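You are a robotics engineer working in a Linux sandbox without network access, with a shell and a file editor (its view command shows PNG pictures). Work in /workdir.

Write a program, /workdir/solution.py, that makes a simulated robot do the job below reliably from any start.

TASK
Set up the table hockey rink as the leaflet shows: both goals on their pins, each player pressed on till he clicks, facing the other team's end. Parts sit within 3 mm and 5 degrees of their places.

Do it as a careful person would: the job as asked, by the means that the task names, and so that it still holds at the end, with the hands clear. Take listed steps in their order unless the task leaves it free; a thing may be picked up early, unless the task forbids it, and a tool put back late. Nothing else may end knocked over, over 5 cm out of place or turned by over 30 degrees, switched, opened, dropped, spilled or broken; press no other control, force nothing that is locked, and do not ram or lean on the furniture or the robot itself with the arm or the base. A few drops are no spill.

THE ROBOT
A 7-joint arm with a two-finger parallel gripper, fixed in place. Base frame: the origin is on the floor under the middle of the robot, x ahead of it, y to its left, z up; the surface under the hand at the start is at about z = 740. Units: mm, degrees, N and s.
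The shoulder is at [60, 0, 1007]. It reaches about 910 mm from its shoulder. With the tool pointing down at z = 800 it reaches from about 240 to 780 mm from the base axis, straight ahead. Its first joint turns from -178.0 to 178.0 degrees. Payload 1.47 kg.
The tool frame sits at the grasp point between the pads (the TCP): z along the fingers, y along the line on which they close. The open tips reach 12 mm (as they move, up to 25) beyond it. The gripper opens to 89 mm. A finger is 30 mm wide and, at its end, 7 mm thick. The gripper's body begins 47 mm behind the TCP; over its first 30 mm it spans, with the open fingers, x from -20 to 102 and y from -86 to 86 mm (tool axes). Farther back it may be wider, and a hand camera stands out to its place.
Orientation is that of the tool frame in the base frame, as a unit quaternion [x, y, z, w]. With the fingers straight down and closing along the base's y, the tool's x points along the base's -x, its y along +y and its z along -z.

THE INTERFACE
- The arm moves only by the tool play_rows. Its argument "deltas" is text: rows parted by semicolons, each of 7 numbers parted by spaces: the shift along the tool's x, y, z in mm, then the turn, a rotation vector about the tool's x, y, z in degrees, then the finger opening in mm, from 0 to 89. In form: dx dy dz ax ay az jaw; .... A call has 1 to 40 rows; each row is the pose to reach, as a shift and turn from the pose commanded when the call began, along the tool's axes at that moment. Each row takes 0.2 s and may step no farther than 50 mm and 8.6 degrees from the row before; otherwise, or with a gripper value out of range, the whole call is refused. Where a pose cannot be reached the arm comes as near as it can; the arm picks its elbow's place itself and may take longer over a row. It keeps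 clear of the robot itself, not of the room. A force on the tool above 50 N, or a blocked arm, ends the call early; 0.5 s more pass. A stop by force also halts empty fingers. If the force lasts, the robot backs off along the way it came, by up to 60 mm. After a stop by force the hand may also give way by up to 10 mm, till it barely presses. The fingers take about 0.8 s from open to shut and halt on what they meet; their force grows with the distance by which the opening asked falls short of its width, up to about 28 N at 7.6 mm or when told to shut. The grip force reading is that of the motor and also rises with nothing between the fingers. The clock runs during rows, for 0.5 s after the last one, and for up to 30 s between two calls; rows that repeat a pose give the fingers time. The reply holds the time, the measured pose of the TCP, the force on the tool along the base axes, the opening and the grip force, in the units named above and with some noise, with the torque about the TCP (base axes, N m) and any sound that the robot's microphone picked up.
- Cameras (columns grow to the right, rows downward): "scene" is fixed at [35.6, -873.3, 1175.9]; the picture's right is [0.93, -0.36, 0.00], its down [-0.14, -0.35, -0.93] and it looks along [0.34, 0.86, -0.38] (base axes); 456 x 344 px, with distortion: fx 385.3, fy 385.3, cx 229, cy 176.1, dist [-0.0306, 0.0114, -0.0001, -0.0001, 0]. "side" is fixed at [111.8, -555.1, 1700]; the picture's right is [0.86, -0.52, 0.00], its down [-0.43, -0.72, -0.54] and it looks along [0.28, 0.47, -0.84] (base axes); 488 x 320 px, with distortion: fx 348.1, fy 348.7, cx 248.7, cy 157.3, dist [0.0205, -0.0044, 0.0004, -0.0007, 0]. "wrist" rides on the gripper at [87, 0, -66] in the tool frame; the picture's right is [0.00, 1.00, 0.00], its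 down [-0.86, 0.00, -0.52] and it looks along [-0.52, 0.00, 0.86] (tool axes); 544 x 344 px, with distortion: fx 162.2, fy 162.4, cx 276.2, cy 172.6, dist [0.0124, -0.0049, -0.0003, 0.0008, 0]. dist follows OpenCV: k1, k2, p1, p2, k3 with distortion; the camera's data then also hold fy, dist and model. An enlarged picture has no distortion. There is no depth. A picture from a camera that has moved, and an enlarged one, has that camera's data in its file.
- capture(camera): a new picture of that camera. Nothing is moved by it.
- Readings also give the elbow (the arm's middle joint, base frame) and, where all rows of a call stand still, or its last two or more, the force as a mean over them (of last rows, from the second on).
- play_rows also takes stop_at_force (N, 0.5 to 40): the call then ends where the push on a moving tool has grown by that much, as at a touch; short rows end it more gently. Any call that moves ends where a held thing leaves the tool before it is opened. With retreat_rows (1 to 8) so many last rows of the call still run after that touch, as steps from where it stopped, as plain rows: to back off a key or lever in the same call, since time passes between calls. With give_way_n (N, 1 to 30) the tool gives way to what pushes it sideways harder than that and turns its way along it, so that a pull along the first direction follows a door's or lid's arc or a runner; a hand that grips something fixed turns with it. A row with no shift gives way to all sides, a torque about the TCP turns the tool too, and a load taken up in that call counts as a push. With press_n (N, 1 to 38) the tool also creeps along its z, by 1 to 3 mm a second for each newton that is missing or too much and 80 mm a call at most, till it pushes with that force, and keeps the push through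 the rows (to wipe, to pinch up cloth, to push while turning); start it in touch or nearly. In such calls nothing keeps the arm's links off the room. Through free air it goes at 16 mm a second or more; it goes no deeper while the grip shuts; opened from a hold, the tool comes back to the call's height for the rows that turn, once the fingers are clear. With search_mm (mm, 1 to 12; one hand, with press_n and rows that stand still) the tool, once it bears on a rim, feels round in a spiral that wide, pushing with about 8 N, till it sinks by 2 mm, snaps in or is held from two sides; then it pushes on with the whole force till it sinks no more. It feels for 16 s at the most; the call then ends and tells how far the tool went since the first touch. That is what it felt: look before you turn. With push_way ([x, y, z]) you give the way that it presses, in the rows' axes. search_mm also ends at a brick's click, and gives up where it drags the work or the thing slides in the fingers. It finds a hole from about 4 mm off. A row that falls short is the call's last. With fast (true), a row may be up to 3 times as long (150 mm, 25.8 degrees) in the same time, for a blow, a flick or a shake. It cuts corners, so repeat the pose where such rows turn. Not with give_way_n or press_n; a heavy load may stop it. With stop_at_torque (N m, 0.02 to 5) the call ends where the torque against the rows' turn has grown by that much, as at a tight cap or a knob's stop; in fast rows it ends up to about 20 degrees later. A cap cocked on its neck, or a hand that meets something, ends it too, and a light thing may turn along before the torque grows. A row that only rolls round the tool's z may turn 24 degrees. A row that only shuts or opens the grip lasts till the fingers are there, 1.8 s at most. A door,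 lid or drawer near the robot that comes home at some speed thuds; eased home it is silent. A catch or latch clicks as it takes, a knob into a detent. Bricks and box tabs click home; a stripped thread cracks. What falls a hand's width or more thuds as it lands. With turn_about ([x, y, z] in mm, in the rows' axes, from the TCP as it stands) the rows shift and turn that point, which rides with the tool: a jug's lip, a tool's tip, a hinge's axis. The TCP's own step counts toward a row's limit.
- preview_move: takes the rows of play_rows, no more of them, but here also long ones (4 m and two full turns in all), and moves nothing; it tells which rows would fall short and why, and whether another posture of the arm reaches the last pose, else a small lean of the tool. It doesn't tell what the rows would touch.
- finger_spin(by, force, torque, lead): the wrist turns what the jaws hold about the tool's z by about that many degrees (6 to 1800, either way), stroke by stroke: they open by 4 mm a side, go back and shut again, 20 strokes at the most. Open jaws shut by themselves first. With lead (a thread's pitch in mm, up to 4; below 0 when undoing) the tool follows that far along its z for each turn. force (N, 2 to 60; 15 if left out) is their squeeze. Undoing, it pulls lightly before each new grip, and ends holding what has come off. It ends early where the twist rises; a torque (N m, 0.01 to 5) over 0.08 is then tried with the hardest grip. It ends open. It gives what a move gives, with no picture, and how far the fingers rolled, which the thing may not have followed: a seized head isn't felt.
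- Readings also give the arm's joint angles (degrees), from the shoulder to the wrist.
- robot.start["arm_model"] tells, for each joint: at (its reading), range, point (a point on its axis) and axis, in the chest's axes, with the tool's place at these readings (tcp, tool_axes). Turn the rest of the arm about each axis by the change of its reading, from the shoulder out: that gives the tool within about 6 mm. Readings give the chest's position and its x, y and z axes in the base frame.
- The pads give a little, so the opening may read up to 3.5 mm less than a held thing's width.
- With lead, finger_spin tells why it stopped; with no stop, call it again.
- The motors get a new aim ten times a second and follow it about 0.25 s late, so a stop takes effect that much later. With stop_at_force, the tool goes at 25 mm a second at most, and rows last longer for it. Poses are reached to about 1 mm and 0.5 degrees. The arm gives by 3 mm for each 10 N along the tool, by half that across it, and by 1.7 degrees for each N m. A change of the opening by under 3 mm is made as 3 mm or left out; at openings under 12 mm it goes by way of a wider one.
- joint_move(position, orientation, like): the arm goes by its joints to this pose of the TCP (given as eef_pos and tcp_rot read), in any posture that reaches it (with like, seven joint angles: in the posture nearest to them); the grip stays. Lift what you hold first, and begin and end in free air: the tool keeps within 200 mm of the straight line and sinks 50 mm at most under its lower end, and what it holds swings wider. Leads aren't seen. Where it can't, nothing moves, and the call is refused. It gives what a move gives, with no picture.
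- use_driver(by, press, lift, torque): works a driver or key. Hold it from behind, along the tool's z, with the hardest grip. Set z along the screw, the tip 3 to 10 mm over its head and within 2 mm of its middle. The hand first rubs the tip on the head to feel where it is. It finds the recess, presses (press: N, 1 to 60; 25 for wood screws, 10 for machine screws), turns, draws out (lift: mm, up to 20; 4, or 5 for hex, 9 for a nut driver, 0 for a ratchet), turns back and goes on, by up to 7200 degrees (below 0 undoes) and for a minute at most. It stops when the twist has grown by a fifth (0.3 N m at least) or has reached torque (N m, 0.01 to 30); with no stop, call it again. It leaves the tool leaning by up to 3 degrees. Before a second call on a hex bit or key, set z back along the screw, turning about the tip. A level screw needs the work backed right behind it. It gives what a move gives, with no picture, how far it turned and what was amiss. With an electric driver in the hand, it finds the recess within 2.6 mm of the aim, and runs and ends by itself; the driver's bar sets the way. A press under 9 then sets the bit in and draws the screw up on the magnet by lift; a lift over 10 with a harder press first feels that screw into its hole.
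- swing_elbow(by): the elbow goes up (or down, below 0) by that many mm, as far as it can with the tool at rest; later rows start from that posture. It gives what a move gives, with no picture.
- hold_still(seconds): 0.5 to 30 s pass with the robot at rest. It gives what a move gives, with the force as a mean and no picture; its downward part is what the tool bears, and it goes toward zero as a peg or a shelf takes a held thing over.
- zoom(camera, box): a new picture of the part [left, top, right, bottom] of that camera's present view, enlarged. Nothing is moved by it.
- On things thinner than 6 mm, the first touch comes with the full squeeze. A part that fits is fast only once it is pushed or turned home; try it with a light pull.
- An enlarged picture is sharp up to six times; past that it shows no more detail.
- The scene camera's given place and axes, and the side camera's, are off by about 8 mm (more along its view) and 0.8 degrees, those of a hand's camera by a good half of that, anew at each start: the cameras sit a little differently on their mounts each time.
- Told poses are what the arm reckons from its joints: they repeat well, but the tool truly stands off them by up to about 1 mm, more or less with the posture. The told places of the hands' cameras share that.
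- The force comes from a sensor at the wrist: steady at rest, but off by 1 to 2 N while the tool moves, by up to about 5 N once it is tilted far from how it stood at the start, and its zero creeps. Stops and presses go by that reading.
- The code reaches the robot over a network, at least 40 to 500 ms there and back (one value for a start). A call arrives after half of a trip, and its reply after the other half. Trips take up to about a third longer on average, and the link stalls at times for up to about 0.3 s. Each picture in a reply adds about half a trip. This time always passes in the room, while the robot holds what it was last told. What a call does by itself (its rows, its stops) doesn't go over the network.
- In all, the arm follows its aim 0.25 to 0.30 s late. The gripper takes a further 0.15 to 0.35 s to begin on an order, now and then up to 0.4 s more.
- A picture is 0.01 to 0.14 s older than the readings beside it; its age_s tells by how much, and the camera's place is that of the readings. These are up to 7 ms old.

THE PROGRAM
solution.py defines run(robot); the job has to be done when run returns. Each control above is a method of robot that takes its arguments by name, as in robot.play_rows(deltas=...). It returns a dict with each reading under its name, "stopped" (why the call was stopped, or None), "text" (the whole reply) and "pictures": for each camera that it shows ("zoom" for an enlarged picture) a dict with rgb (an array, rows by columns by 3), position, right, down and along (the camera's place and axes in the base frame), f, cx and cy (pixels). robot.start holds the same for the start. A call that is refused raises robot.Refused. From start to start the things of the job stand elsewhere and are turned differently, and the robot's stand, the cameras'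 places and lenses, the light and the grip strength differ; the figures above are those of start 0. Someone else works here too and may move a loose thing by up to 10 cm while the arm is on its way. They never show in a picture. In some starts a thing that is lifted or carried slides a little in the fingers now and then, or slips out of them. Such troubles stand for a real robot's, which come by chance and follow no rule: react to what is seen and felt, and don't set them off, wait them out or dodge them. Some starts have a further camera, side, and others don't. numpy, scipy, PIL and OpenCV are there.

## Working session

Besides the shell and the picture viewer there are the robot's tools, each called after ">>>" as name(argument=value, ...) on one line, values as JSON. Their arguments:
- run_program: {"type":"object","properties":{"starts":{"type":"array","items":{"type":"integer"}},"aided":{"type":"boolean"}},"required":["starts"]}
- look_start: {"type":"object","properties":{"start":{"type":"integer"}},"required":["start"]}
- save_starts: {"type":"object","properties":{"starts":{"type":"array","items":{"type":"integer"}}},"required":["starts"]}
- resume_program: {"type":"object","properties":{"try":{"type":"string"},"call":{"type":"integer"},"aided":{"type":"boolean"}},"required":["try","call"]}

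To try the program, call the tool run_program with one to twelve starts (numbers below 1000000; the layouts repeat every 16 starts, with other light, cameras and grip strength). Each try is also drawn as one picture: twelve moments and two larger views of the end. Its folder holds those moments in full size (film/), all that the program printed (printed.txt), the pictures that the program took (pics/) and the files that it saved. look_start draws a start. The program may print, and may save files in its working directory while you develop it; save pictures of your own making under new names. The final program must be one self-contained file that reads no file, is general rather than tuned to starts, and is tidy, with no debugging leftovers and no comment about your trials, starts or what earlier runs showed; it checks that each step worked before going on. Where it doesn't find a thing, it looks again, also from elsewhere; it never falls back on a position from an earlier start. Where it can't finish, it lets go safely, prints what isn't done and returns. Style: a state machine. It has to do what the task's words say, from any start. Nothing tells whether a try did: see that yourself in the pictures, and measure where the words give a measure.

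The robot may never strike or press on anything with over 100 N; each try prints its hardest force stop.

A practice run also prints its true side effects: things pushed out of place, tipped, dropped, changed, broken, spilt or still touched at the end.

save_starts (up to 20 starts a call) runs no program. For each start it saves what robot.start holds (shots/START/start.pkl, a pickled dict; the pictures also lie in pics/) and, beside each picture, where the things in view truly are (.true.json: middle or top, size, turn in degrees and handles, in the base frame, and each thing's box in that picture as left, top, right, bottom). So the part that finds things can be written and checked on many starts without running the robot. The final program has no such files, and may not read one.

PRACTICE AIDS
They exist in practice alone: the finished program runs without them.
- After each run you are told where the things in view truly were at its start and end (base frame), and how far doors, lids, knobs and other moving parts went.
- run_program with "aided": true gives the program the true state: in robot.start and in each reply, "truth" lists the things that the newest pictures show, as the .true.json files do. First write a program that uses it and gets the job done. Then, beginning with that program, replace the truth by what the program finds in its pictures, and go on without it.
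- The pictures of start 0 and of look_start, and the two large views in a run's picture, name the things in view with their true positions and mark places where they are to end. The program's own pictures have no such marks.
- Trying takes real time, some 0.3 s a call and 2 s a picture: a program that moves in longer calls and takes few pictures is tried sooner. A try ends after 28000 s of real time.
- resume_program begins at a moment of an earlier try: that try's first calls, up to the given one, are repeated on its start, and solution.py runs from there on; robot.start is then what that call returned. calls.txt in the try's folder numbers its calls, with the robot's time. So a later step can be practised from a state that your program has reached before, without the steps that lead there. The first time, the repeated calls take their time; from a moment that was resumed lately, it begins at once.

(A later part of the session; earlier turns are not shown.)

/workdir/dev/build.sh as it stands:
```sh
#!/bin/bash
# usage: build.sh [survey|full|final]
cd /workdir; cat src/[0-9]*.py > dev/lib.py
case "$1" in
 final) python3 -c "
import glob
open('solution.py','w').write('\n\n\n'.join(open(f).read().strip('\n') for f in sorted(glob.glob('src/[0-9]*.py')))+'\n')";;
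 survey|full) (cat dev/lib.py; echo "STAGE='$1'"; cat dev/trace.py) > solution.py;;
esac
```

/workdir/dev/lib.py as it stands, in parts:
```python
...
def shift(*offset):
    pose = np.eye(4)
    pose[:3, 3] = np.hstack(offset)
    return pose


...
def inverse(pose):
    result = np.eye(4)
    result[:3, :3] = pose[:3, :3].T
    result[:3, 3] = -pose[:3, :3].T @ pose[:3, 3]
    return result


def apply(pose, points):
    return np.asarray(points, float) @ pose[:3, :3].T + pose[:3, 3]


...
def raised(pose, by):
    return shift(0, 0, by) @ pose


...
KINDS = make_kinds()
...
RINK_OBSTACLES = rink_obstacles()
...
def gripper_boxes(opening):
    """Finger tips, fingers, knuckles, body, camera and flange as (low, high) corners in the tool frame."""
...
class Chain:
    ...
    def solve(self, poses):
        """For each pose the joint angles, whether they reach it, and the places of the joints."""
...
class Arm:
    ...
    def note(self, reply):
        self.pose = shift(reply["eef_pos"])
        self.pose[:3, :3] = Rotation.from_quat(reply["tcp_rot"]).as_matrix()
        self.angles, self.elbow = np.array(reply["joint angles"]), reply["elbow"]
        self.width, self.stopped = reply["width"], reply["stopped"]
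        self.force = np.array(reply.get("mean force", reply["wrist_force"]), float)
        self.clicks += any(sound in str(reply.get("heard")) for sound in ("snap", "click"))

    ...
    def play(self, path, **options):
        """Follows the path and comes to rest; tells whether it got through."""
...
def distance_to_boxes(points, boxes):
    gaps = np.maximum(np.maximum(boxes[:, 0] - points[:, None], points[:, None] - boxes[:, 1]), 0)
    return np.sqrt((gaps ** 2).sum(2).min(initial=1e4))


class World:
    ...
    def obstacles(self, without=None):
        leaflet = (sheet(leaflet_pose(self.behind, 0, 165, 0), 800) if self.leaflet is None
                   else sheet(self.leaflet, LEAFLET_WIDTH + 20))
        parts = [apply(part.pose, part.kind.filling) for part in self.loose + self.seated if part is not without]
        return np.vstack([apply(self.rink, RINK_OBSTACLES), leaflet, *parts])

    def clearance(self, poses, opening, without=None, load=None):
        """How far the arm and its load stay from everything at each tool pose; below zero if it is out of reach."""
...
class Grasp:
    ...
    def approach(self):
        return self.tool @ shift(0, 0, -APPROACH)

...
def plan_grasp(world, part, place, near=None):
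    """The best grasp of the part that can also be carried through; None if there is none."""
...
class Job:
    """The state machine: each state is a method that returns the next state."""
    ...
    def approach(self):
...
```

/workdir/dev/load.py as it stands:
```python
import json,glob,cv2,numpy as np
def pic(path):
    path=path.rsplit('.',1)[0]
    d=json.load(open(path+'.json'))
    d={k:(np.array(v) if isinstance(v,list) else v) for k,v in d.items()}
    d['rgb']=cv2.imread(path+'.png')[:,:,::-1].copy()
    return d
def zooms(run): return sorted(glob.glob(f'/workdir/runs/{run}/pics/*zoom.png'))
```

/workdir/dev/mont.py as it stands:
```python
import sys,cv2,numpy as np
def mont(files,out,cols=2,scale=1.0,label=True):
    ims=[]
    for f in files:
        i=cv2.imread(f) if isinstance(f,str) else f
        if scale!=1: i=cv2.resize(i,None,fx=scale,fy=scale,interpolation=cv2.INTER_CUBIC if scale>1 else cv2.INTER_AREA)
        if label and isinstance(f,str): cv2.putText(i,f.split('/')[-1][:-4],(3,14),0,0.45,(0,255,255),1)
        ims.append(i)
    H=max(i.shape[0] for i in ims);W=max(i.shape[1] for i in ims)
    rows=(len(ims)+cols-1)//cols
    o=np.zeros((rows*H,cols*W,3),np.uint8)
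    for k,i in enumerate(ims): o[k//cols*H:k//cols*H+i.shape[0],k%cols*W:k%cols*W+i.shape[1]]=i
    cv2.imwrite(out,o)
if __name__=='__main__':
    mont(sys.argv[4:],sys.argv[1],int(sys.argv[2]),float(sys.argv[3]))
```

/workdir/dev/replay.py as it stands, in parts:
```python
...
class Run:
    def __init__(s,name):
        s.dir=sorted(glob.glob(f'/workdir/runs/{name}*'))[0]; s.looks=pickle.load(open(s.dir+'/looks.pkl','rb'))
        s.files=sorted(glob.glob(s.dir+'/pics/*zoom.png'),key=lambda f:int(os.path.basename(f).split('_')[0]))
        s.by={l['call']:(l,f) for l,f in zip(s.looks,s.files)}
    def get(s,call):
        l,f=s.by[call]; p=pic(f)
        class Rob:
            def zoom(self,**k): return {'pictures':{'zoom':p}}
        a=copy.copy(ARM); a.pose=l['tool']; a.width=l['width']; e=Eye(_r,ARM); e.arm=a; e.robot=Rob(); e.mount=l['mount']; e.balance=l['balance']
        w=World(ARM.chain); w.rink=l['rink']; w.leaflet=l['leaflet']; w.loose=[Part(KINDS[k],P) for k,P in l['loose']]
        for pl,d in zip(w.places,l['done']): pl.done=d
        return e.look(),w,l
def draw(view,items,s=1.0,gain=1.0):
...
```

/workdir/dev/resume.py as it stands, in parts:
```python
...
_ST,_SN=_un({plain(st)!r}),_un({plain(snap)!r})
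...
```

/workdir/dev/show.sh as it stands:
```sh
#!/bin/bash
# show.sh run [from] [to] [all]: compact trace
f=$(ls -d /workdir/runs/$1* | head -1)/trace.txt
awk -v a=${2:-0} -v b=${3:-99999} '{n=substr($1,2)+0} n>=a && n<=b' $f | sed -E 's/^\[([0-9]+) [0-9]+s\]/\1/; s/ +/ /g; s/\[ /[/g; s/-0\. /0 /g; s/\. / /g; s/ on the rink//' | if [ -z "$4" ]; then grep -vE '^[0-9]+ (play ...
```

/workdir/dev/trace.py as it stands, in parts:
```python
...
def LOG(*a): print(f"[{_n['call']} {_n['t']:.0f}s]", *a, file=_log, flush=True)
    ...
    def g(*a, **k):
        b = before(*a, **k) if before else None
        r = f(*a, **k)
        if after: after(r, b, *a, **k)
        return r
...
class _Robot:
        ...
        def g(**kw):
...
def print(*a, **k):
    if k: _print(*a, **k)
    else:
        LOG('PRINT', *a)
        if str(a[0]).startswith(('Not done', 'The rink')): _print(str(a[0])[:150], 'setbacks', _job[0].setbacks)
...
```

```bash
cd /workdir/dev && cat > t4.py <<'EOF'
from replay import *
r=Run('012_start9'); v,w,l=r.get(68); tool=l['tool']; print(tool.round(2))
p=[q for q in w.loose if q.kind.is_goal][0]; g=plan_grasp(w,p,w.places[1],tool); print(g.tool.round(2),g.approach[:3,3], w.clearance(g.way,g.opening,p))
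cloud=w.obstacles(p)
for T in (tool,g.approach,g.tool):
    near=apply(inverse(T),cloud)
    print([round(float(distance_to_boxes(near,b[None]))) for b in gripper_boxes(88)])
near=apply(inverse(tool),apply(w.rink,RINK_OBSTACLES)); k=(np.abs(near[:,1])<110)&(near[:,0]>-62)
print(near[k][np.argsort(-near[k,0])[:12]])
print(w.chain.solve([tool])[2][0].round())
mont([draw(v,[],1.2),draw(r.get(69)[0],[],1.2)]+[cv2.resize(cv2.imread(f),(652,412)) for f in sorted(glob.glob(r.dir+'/film/*'))[7:9]],'/workdir/v/a.png',2)
EOF
python3 t4.py; ls ../runs/012_start9/film | head -30
```

```text
[[  0.1   0.9   0.3 707.2]
 [  0.5  -0.3   0.8 480.3]
 [  0.9   0.   -0.5 801.1]
 [  0.    0.    0.    1. ]]
[[  0.1   1.    0.2 722.4]
 [  0.5  -0.3   0.8 525.3]
 [  0.9   0.   -0.5 772.3]
 [  0.    0.    0.    1. ]] [708.4 479.8 799.8] [ 3.5  3.5  3.5  8.4 37. ]
[35, 34, 28, 21, 10, 64, 49]
[34, 33, 28, 19, 8, 63, 47]
[70, 48, 36, 28, 4, 65, 19]
[[-42.8  33.7 -60.6]
 [-42.8  33.7 -60.6]
 [-43.6  28.  -62. ]
 [-44.4  22.4 -63.5]
 [-45.2  16.8 -64.9]
 [-45.6  35.3 -65.4]
 [-46.   11.1 -66.4]
 [-46.8   5.5 -67.8]
 [-47.6  -0.1 -69.3]
 [-48.4  -5.8 -70.7]
 [-48.4  37.  -70.3]
 [-49.2 -11.4 -72.2]]
[[  60.    0. 1007.]
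 [  60.    0. 1007.]
 [ 284.  135. 1139.]
 [ 304.  147. 1092.]
 [ 580.  312.  950.]
 [ 580.  312.  950.]
 [ 668.  357.  876.]]
00_0s.png
01_24s.png
02_54s.png
03_75s.png
04_95s.png
05_112s.png
06_147s.png
07_175s.png
08_209s.png
09_247s.png
10_307s.png
11_344s.png
```

View /workdir/runs/012_start9/film.png

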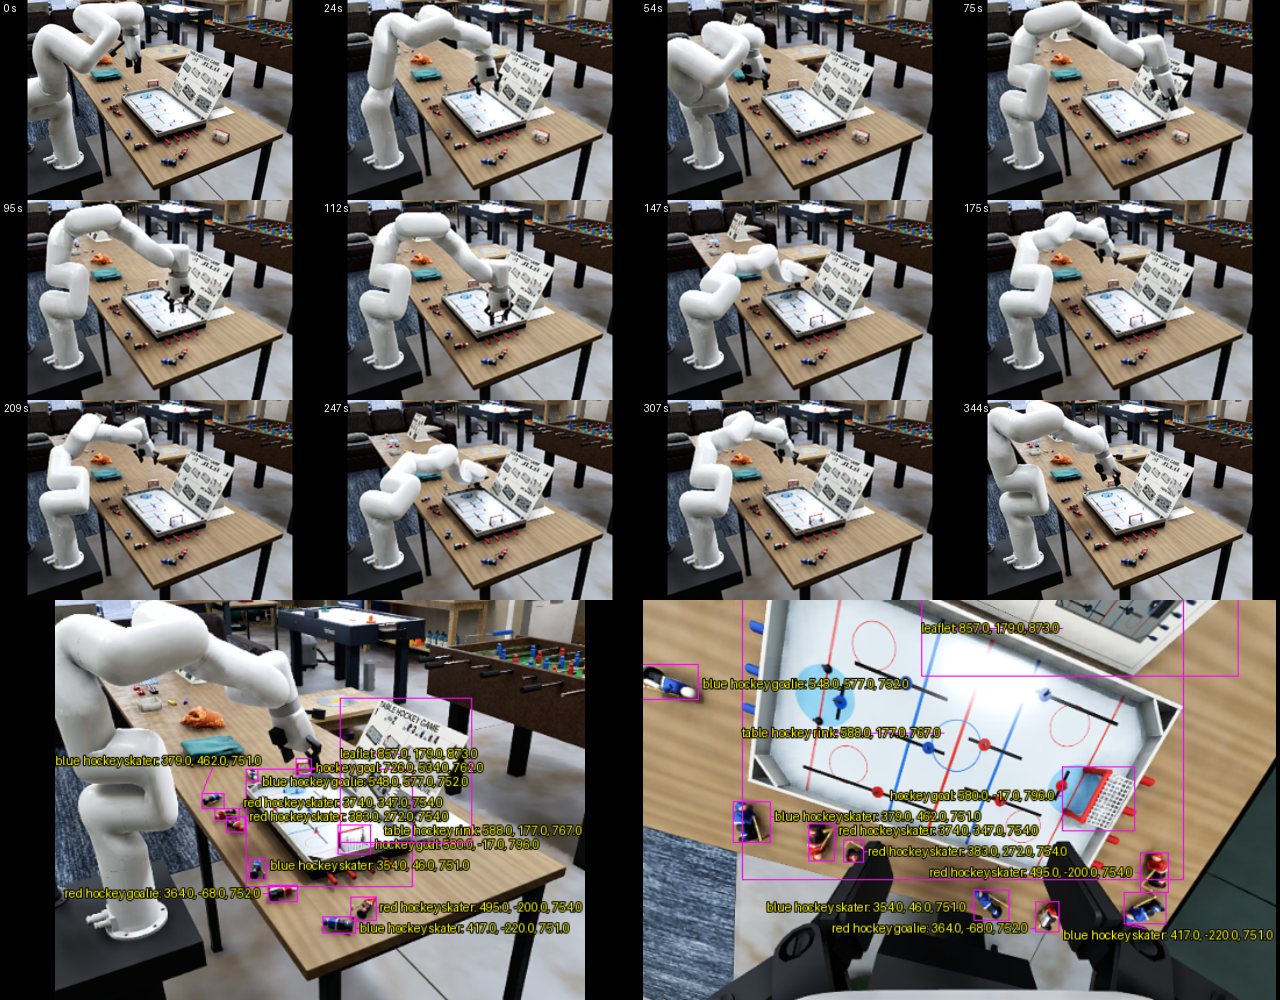

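```bash
cd /workdir && python3 - <<'EOF'
import cv2,numpy as np
a=cv2.imread('v/a.png')[:412]
ims=[cv2.resize(cv2.imread(f'runs/012_start9/film/{f}.png')[60:200,130:330],None,fx=3.26,fy=3.26,interpolation=cv2.INTER_CUBIC) for f in ('06_147s','09_247s')]
print(cv2.imread('runs/012_start9/film/06_147s.png').shape,a.shape)
b=np.hstack(ims); b=cv2.resize(b,(a.shape[1],b.shape[0])); cv2.imwrite('v/b.png',np.vstack([a,b]))
EOF
```

```text
(400, 640, 3) (412, 1306, 3)
```

View /workdir/v/b.png

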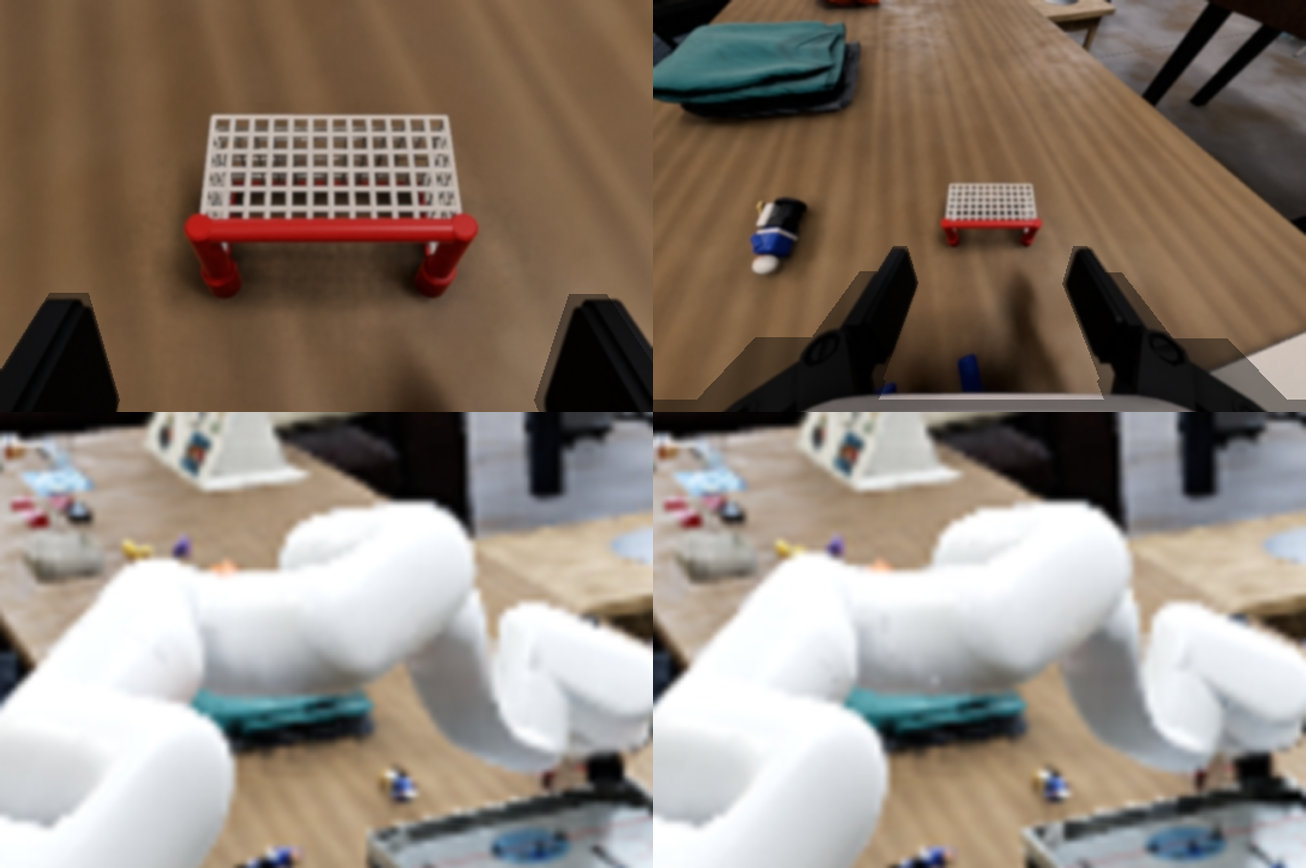

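```bash
cd /workdir && cat > dev/x2.py <<'EOF'
def experiment(self):
    arm=self.arm
    def say(tag):
        r=self.robot.hold_still(seconds=0.5); arm.note(r); R=arm.pose[:3,:3]
        LOG(tag,arm.pose[:3,3],'Ftool',(R.T@np.array(r.get('mean force',r['wrist_force']))).round(2).tolist(),'Mtool',(R.T@np.array(r['moment'])).round(3).tolist())
    say('start')
    for cam in self.robot.start['_cams']:
        try: self.robot.capture(camera=cam)
        except Exception as e: LOG(e)
    for k in range(3):
        arm.play([arm.pose@shift(0,0,6)]); say('in')
    arm.play([arm.pose@shift(0,0,-20),arm.pose@shift(0,0,-48)]); say('out')
    arm.play([raised(arm.pose,30)]); say('up')
Job.experiment=experiment
_ST['_cams']=['scene','side']
EOF
python3 dev/resume.py 012_start9 68 experiment dev/x2.py
```

```text
(no output)
```

>>> resume_program(try="012_start9", call=67)

```text
start 9: the program ran to its end; ended at 143 s after 14 calls; force stops 0; side effects: none; picture: runs/013_start9/film.png
truly, at the start (base frame, mm): table hockey rink middle [579.0, 162.0, 767.0], turned 89.0 degrees; hockey goal middle [726.0, 534.0, 762.0], turned -107.0 degrees; hockey goal middle [704.0, -195.0, 762.0], turned 22.0 degrees; red hockey goalie middle [364.0, -68.0, 752.0], turned 87.0 degrees; red hockey skater middle [383.0, 272.0, 754.0], turned 18.0 degrees; red hockey skater middle [374.0, 347.0, 754.0], turned -79.0 degrees; red hockey skater middle [495.0, -200.0, 754.0], turned 122.0 degrees; blue hockey goalie middle [548.0, 577.0, 752.0], turned -8.0 degrees; blue hockey skater middle [417.0, -220.0, 751.0], turned -132.0 degrees; blue hockey skater middle [354.0, 46.0, 751.0], turned 149.0 degrees; blue hockey skater middle [379.0, 462.0, 751.0],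 turned 104.0 degrees
truly, at the end (base frame, mm): table hockey rink middle [579.0, 162.0, 767.0], turned 89.0 degrees; hockey goal middle [726.0, 534.0, 762.0], turned -107.0 degrees; hockey goal middle [575.0, -33.0, 796.0], turned 89.0 degrees; red hockey goalie middle [364.0, -68.0, 752.0], turned 87.0 degrees; red hockey skater middle [383.0, 272.0, 754.0], turned 18.0 degrees; red hockey skater middle [374.0, 347.0, 754.0], turned -79.0 degrees; red hockey skater middle [495.0, -200.0, 754.0], turned 122.0 degrees; blue hockey goalie middle [548.0, 577.0, 752.0], turned -8.0 degrees; blue hockey skater middle [417.0, -220.0, 751.0], turned -132.0 degrees; blue hockey skater middle [354.0, 46.0, 751.0], turned 149.0 degrees; blue hockey skater middle [379.0, 462.0, 751.0], turned 104.0 degrees; leaflet middle [857.0, 179.0, 873.0], turned -92.0 degrees
```

```bash
cd /workdir && cut -c1-200 runs/013_start9/trace.txt | grep -v "hold_"; ls runs/013_start9/pics | grep png | head; python3 - <<'EOF'
import cv2,glob
fs=[f for f in sorted(glob.glob('/workdir/runs/013_start9/pics/*.png')) if 'scene' in f or 'side' in f][-2:]
fs.append('/workdir/runs/012_start9/film/06_147s.png')
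import sys; sys.path.insert(0,'dev'); from mont import mont
mont(fs,'v/a.png',2,1.4)
EOF
```

```text
[69 127s]     play_ [707.4 480.5 801. ] w 88.0 F [-1.6  0.   4.6] q [-133, -67, 150, 64, 110, 49, -110]  
[70 128s] start [707.4 480.5 801. ] Ftool [3.77, -1.56, -2.73] Mtool [-0.115, -0.469, 0.054]
[71 128s] 'eef_pos'
[72 128s] 'eef_pos'
[73 131s]     play_ [710.4 483.3 799.8] w 88.0 F [-3.1 -3.1  7.7] q [-133, -68, 149, 62, 110, 49, -108]  
[74 132s] in [710.4 483.3 799.8] Ftool [4.61, -1.99, -7.14] Mtool [-0.152, -0.741, 0.111]
[75 134s]     play_ [711.9 484.7 798.8] w 88.0 F [-6.6 -8.1 11.4] q [-133, -69, 149, 61, 109, 48, -106]  
[76 135s] in [711.9 484.7 798.8] Ftool [4.72, -3.54, -14.42] Mtool [-0.162, -1.18, 0.186]
[77 136s]     play_ [714.6 490.8 798.6] w 88.0 F [-3.  -5.6 12.9] q [-134, -71, 148, 58, 108, 48, -105]  
[78 138s] in [714.6 490.8 798.6] Ftool [7.98, -1.36, -12.27] Mtool [0.075, -1.337, 0.212]
[79 139s]     play_ [701.  454.5 812.6] w 88.0 F [ 0.2 -0.2 -0.1] q [-133, -62, 149, 72, 111, 53, -113]  
[80 140s] out [701.1 454.7 813. ] Ftool [-0.04, 0.46, 0.5] Mtool [0.057, 0.054, -0.001]
[81 142s]     play_ [700.3 454.1 842.9] w 88.0 F [0.5 0.2 0.1] q [-133, -58, 149, 74, 108, 52, -111]  
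[82 143s] up [700.3 454.  842.8] Ftool [0.03, 0.56, 0.47] Mtool [0.069, 0.042, -0.0]
088_scene.png
089_side.png
```

View /workdir/v/a.png

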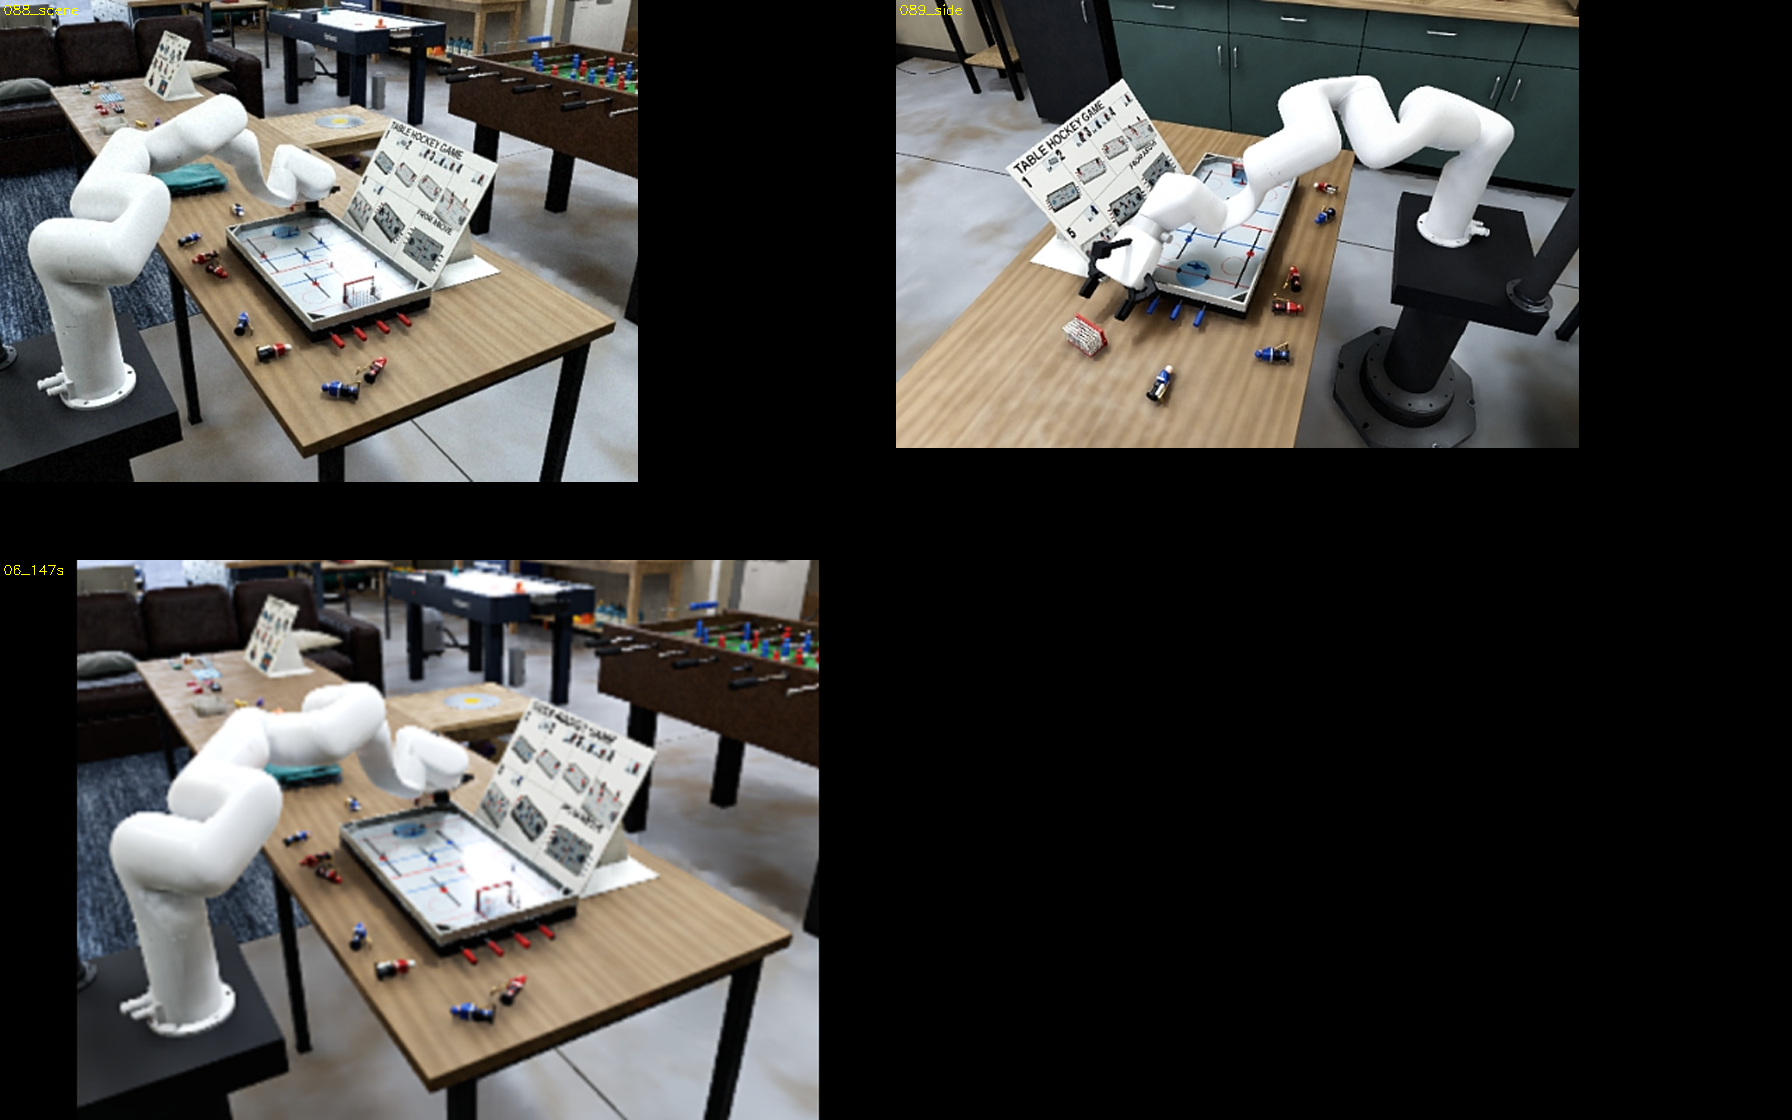

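```bash
cd /workdir && for n in 1 3 6 11; do echo "--- $n"; dev/show.sh 012_start${n}/ 0 2000 | grep -E "SETBACK|RETIRE|STOP" | cut -c1-150 | head -8; done; dev/show.sh 012_start6/ 40 125 | grep -v "^[0-9]* scan" | cut -c1-200 | head -70
```

```text
--- 1
--- 3
--- 6
--- 11awk: fatal: cannot open file `/workdir/runs/012_start1/calls.txt/trace.txt' for reading: Not a directory
awk: fatal: cannot open file `/workdir/runs/012_start3/calls.txt/trace.txt' for reading: Not a directory
awk: fatal: cannot open file `/workdir/runs/012_start6/calls.txt/trace.txt' for reading: Not a directory
awk: fatal: cannot open file `/workdir/runs/012_start11/calls.txt/trace.txt' for reading: Not a directory
awk: fatal: cannot open file `/workdir/runs/012_start6/calls.txt/trace.txt' for reading: Not a directory
```

```bash
cd /workdir && sed -i 's#ls -d /workdir/runs/$1\* #ls -d /workdir/runs/$1 /workdir/runs/$1* 2>/dev/null #' dev/show.sh && for n in 1 3 6 11; do echo "--- $n"; dev/show.sh 012_start${n} 0 2000 | grep -E "SETBACK|RETIRE|STOP" | cut -c1-150 | head -6; done; dev/show.sh 012_start6 40 125 | grep -v "^[0-9]* scan" | cut -c1-200 | head -70
```

```text
--- 1
282 SETBACK in set_down the arm did not get through
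--- 3
494 SETBACK in choose no red skater is to be seen
568 SETBACK in choose no red skater is to be seen
644 SETBACK in choose no red skater is to be seen
--- 6
83 SETBACK in set_down the part does not reach the ice
90 SETBACK in set_down the part does not reach the ice
97 SETBACK in set_down the part does not reach the ice
104 SETBACK in set_down the part does not reach the ice
111 SETBACK in set_down the part does not reach the ice
118 SETBACK in set_down the part does not reach the ice
--- 11
417 SETBACK in approach the arm did not get through
40 identify [733.1 180 754.5] goal [737.4 163.4 762.9] up[0.0, 0.0, 1.0] x[-0.32, 0.95, -0.0] s0.94 o1656 OK 1.4s
40 == choose
40 == approach goal at (180, -0) seat tw95 lean0 op89 c0.0
42 look_again True [0.5 -0.2 -0.1 0 0 0 ]
43 == take goal at (180, -0) seat tw95 lean0 op89 c0.0
49 load 0.69 [0.9 0.3 -1.2 0 -1.1 -0.1] w 65.9
49 == carry_to_pins
51 fit check_rink [-0.6 0 0 0 0 0 ] 0.54
52 load 0.63 [-0.8 0.3 1.9 1.1 0.9 1.1] w 65.9
52 == seat
54 load 0.68 [0.3 -0.3 -0.8 -0.3 -0.4 -0.5] w 65.9
54 fit aim [-0.3 0.2 0 0 0 0 ] 0.91
54 aim [0.3 -0.3 0 0 0 0 ] held [0.5 0.1 24.1 -0.6 0.1 0.4]
56 play_ [534.2 214.8 823.7] w 65.9 F [0 -0.8 -0.2] q [-10, 24, 36, 116, -19, 44, -98] TOUCH 
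59 load 0.63 [0.1 -0.1 0 -0.1 0.4 0.2] w 65.9
59 fit aim [-0.4 0.1 0 0 0 0 ] 0.91
59 aim [0.4 -0.2 0 0 0 0 ] held [0 0.5 23.2 0.3 -0.1 -0.5]
61 play_ [534 215.3 816.9] w 65.9 F [0.3 -0.3 1 ] q [-9, 25, 36, 116, -20, 44, -97] TOUCH 
61 == press_in_grip
69 == inspect
70 fit inspect [0.6 0 -0.7 0 -0.3 0.4] 0.81
70 PRINT goal at (180, -0): set
70 == choose
70 == approach goal at (-180, 0) bring nearer tw-29 lean30 op48 c9.5
72 look_again True [-0.3 0.4 0.1 -0.1 0.5 0.1]
73 == take goal at (-180, 0) bring nearer tw-29 lean30 op48 c9.5
78 load 0.61 [0.6 -0.6 0.7 -0.2 0 -0.4] w 38.1
78 == set_down
80 load 0.49 [-1 0.1 5.2 -0.9 -12.2 1.8] w 37.7
83 PRINT set_down: the part does not reach the ice
83 SETBACK in set_down the part does not reach the ice
83 == recover
85 load 0.5 [4.1 -3.3 0.2 -2 13.8 4.8] w 37.7
85 == set_down
87 load 0.44 [-12.3 5.8 10.8 2.8 -2.8 -5.6] w 37.7
90 PRINT set_down: the part does not reach the ice
90 SETBACK in set_down the part does not reach the ice
90 == recover
92 load 0.45 [-0.3 0 -0.1 -0.5 0.7 -0.3] w 37.7
92 == set_down
94 load 0.48 [-0.1 0.2 0.4 0.1 -0.5 0.1] w 37.7
97 PRINT set_down: the part does not reach the ice
97 SETBACK in set_down the part does not reach the ice
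97 == recover
99 load 0.46 [0.6 0.1 -0.3 -0.1 0 -0.3] w 37.7
99 == set_down
101 load 0.5 [-0.6 -0.4 0.4 -0.2 0.1 -0.4] w 37.7
104 PRINT set_down: the part does not reach the ice
104 SETBACK in set_down the part does not reach the ice
104 == recover
106 load 0.47 [0.4 0.3 0 0.1 -0.1 0.4] w 37.7
106 == set_down
108 load 0.49 [0 -0.1 0 0 0 0.1] w 37.7
111 PRINT set_down: the part does not reach the ice
111 SETBACK in set_down the part does not reach the ice
111 == recover
113 load 0.48 [-3.4 1.5 5.4 0.9 -0.1 0.1] w 37.7
113 == set_down
115 load 0.48 [-1 -0.1 -0.1 -0.1 0.7 0.4] w 37.7
118 PRINT set_down: the part does not reach the ice
118 SETBACK in set_down the part does not reach the ice
118 == recover
120 load 0.47 [0.4 0.5 0.6 0.4 -1.1 0.6] w 37.7
120 == set_down
122 load 0.57 [0.7 -0.1 -0.6 -0.4 0.2 -1 ] w 37.7
125 PRINT set_down: the part does not reach the ice
125 SETBACK in set_down the part does not reach the ice
125 == recover
```

```bash
cd /workdir && dev/show.sh 012_start6 73 92 all | cut -c1-130; cd dev; cat > sheet.py <<'EOF'
"""sheet.py RUN call...: the looks with the load (or loose parts) drawn in."""
from replay import *
r=Run(sys.argv[1]); ims=[]
for c in map(int,sys.argv[2:]):
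    v,w,l=r.get(c); items=[(p.kind.shape,p.pose) for p in w.loose]
    nxt=[k for k in r.by if k>c]; l2=r.by[min(nxt)][0] if nxt else l
    if l['load']: items=[(KINDS[l['load'][0]].shape,l['tool']@(l2['load'] or l['load'])[1])]
    im=draw(v,items,1.0); cv2.putText(im,str(c),(4,16),0,0.6,(0,255,255),2); ims.append(im)
mont(ims,'/workdir/v/a.png',3)
EOF
sed -i "s#sorted(glob.glob(f'/workdir/runs/{name}\*'))\[0\]#sorted(glob.glob(f'/workdir/runs/{name}*'))[0]#" replay.py; python3 sheet.py 012_start6 72 78 80 85 87 92
```

```text
73 scan 9 loose [[73.0, -260.0, 755.0], [286.0, -390.0, 755.0], [324.0, -409.0, 755.0]]
73 == take goal at (-180, 0) bring nearer tw-29 lean30 op48 c9.5
74 play_ [311.6 757.7 814.4] w 48.1 F [0.1 0 0.2] q [76, 63, -3, 54, -22, 39, 47] 
75 play_ [323.7 769.1 783.5] w 48.1 F [-0.1 0 0.1] q [75, 73, -2, 41, -21, 42, 46] 
76 play_ [323.7 769.1 783.7] w 38.1 F [-0.2 0.1 0.2] q [75, 73, -2, 41, -21, 42, 46] 
77 play_ [323.5 769.8 823.7] w 38.1 F [0.1 0.2 -0.1] q [75, 69, -2, 42, -20, 45, 44] 
78 load 0.61 [0.6 -0.6 0.7 -0.2 0 -0.4] w 38.1
78 == set_down
79 play_ [427.8 204.8 852.3] w 37.7 F [-0.2 -0.1 -0.3] q [70, 0, -30, 142, -47, 42, 114] 
80 load 0.49 [-1 0.1 5.2 -0.9 -12.2 1.8] w 37.7
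81 play_ [429.5 204.4 854.8] w 37.7 F [-0.2 -0.1 -0.1] q [70, -1, -30, 141, -47, 43, 114] 
82 play_ [428.8 203.1 837.6] w 37.7 F [-0.3 -0.1 -0.2] q [70, 2, -30, 142, -48, 40, 116] 
83 play_ [428.7 203.4 821 ] w 37.7 F [0 -0.1 0.1] q [69, 5, -30, 142, -49, 37, 118] 
83 PRINT set_down: the part does not reach the ice
83 SETBACK in set_down the part does not reach the ice
83 == recover
84 play_ [428.8 202.7 850.7] w 37.7 F [0.1 -0.1 -0.3] q [69, 0, -30, 142, -48, 42, 114] 
85 load 0.5 [4.1 -3.3 0.2 -2 13.8 4.8] w 37.7
85 == set_down
86 play_ [332.9 322.4 857.1] w 37.7 F [-0.2 0 -0.2] q [78, -1, -17, 141, -46, 43, 114] 
87 load 0.44 [-12.3 5.8 10.8 2.8 -2.8 -5.6] w 37.7
88 play_ [341 324 861.9] w 37.7 F [-0.2 -0.1 0.1] q [77, 0, -17, 140, -45, 43, 112] 
89 play_ [341.2 324.6 844.9] w 37.7 F [0.1 -0.1 -0.2] q [77, 2, -17, 140, -47, 41, 114] 
90 play_ [341.4 324.6 827.5] w 37.7 F [-0.1 -0.3 0 ] q [76, 5, -18, 140, -48, 38, 117] 
90 PRINT set_down: the part does not reach the ice
90 SETBACK in set_down the part does not reach the ice
90 == recover
91 play_ [340.7 324.4 857.5] w 37.7 F [-0.1 -0.5 -0.2] q [76, 0, -17, 140, -46, 43, 113] 
92 load 0.45 [-0.3 0 -0.1 -0.5 0.7 -0.3] w 37.7
92 == set_down
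```

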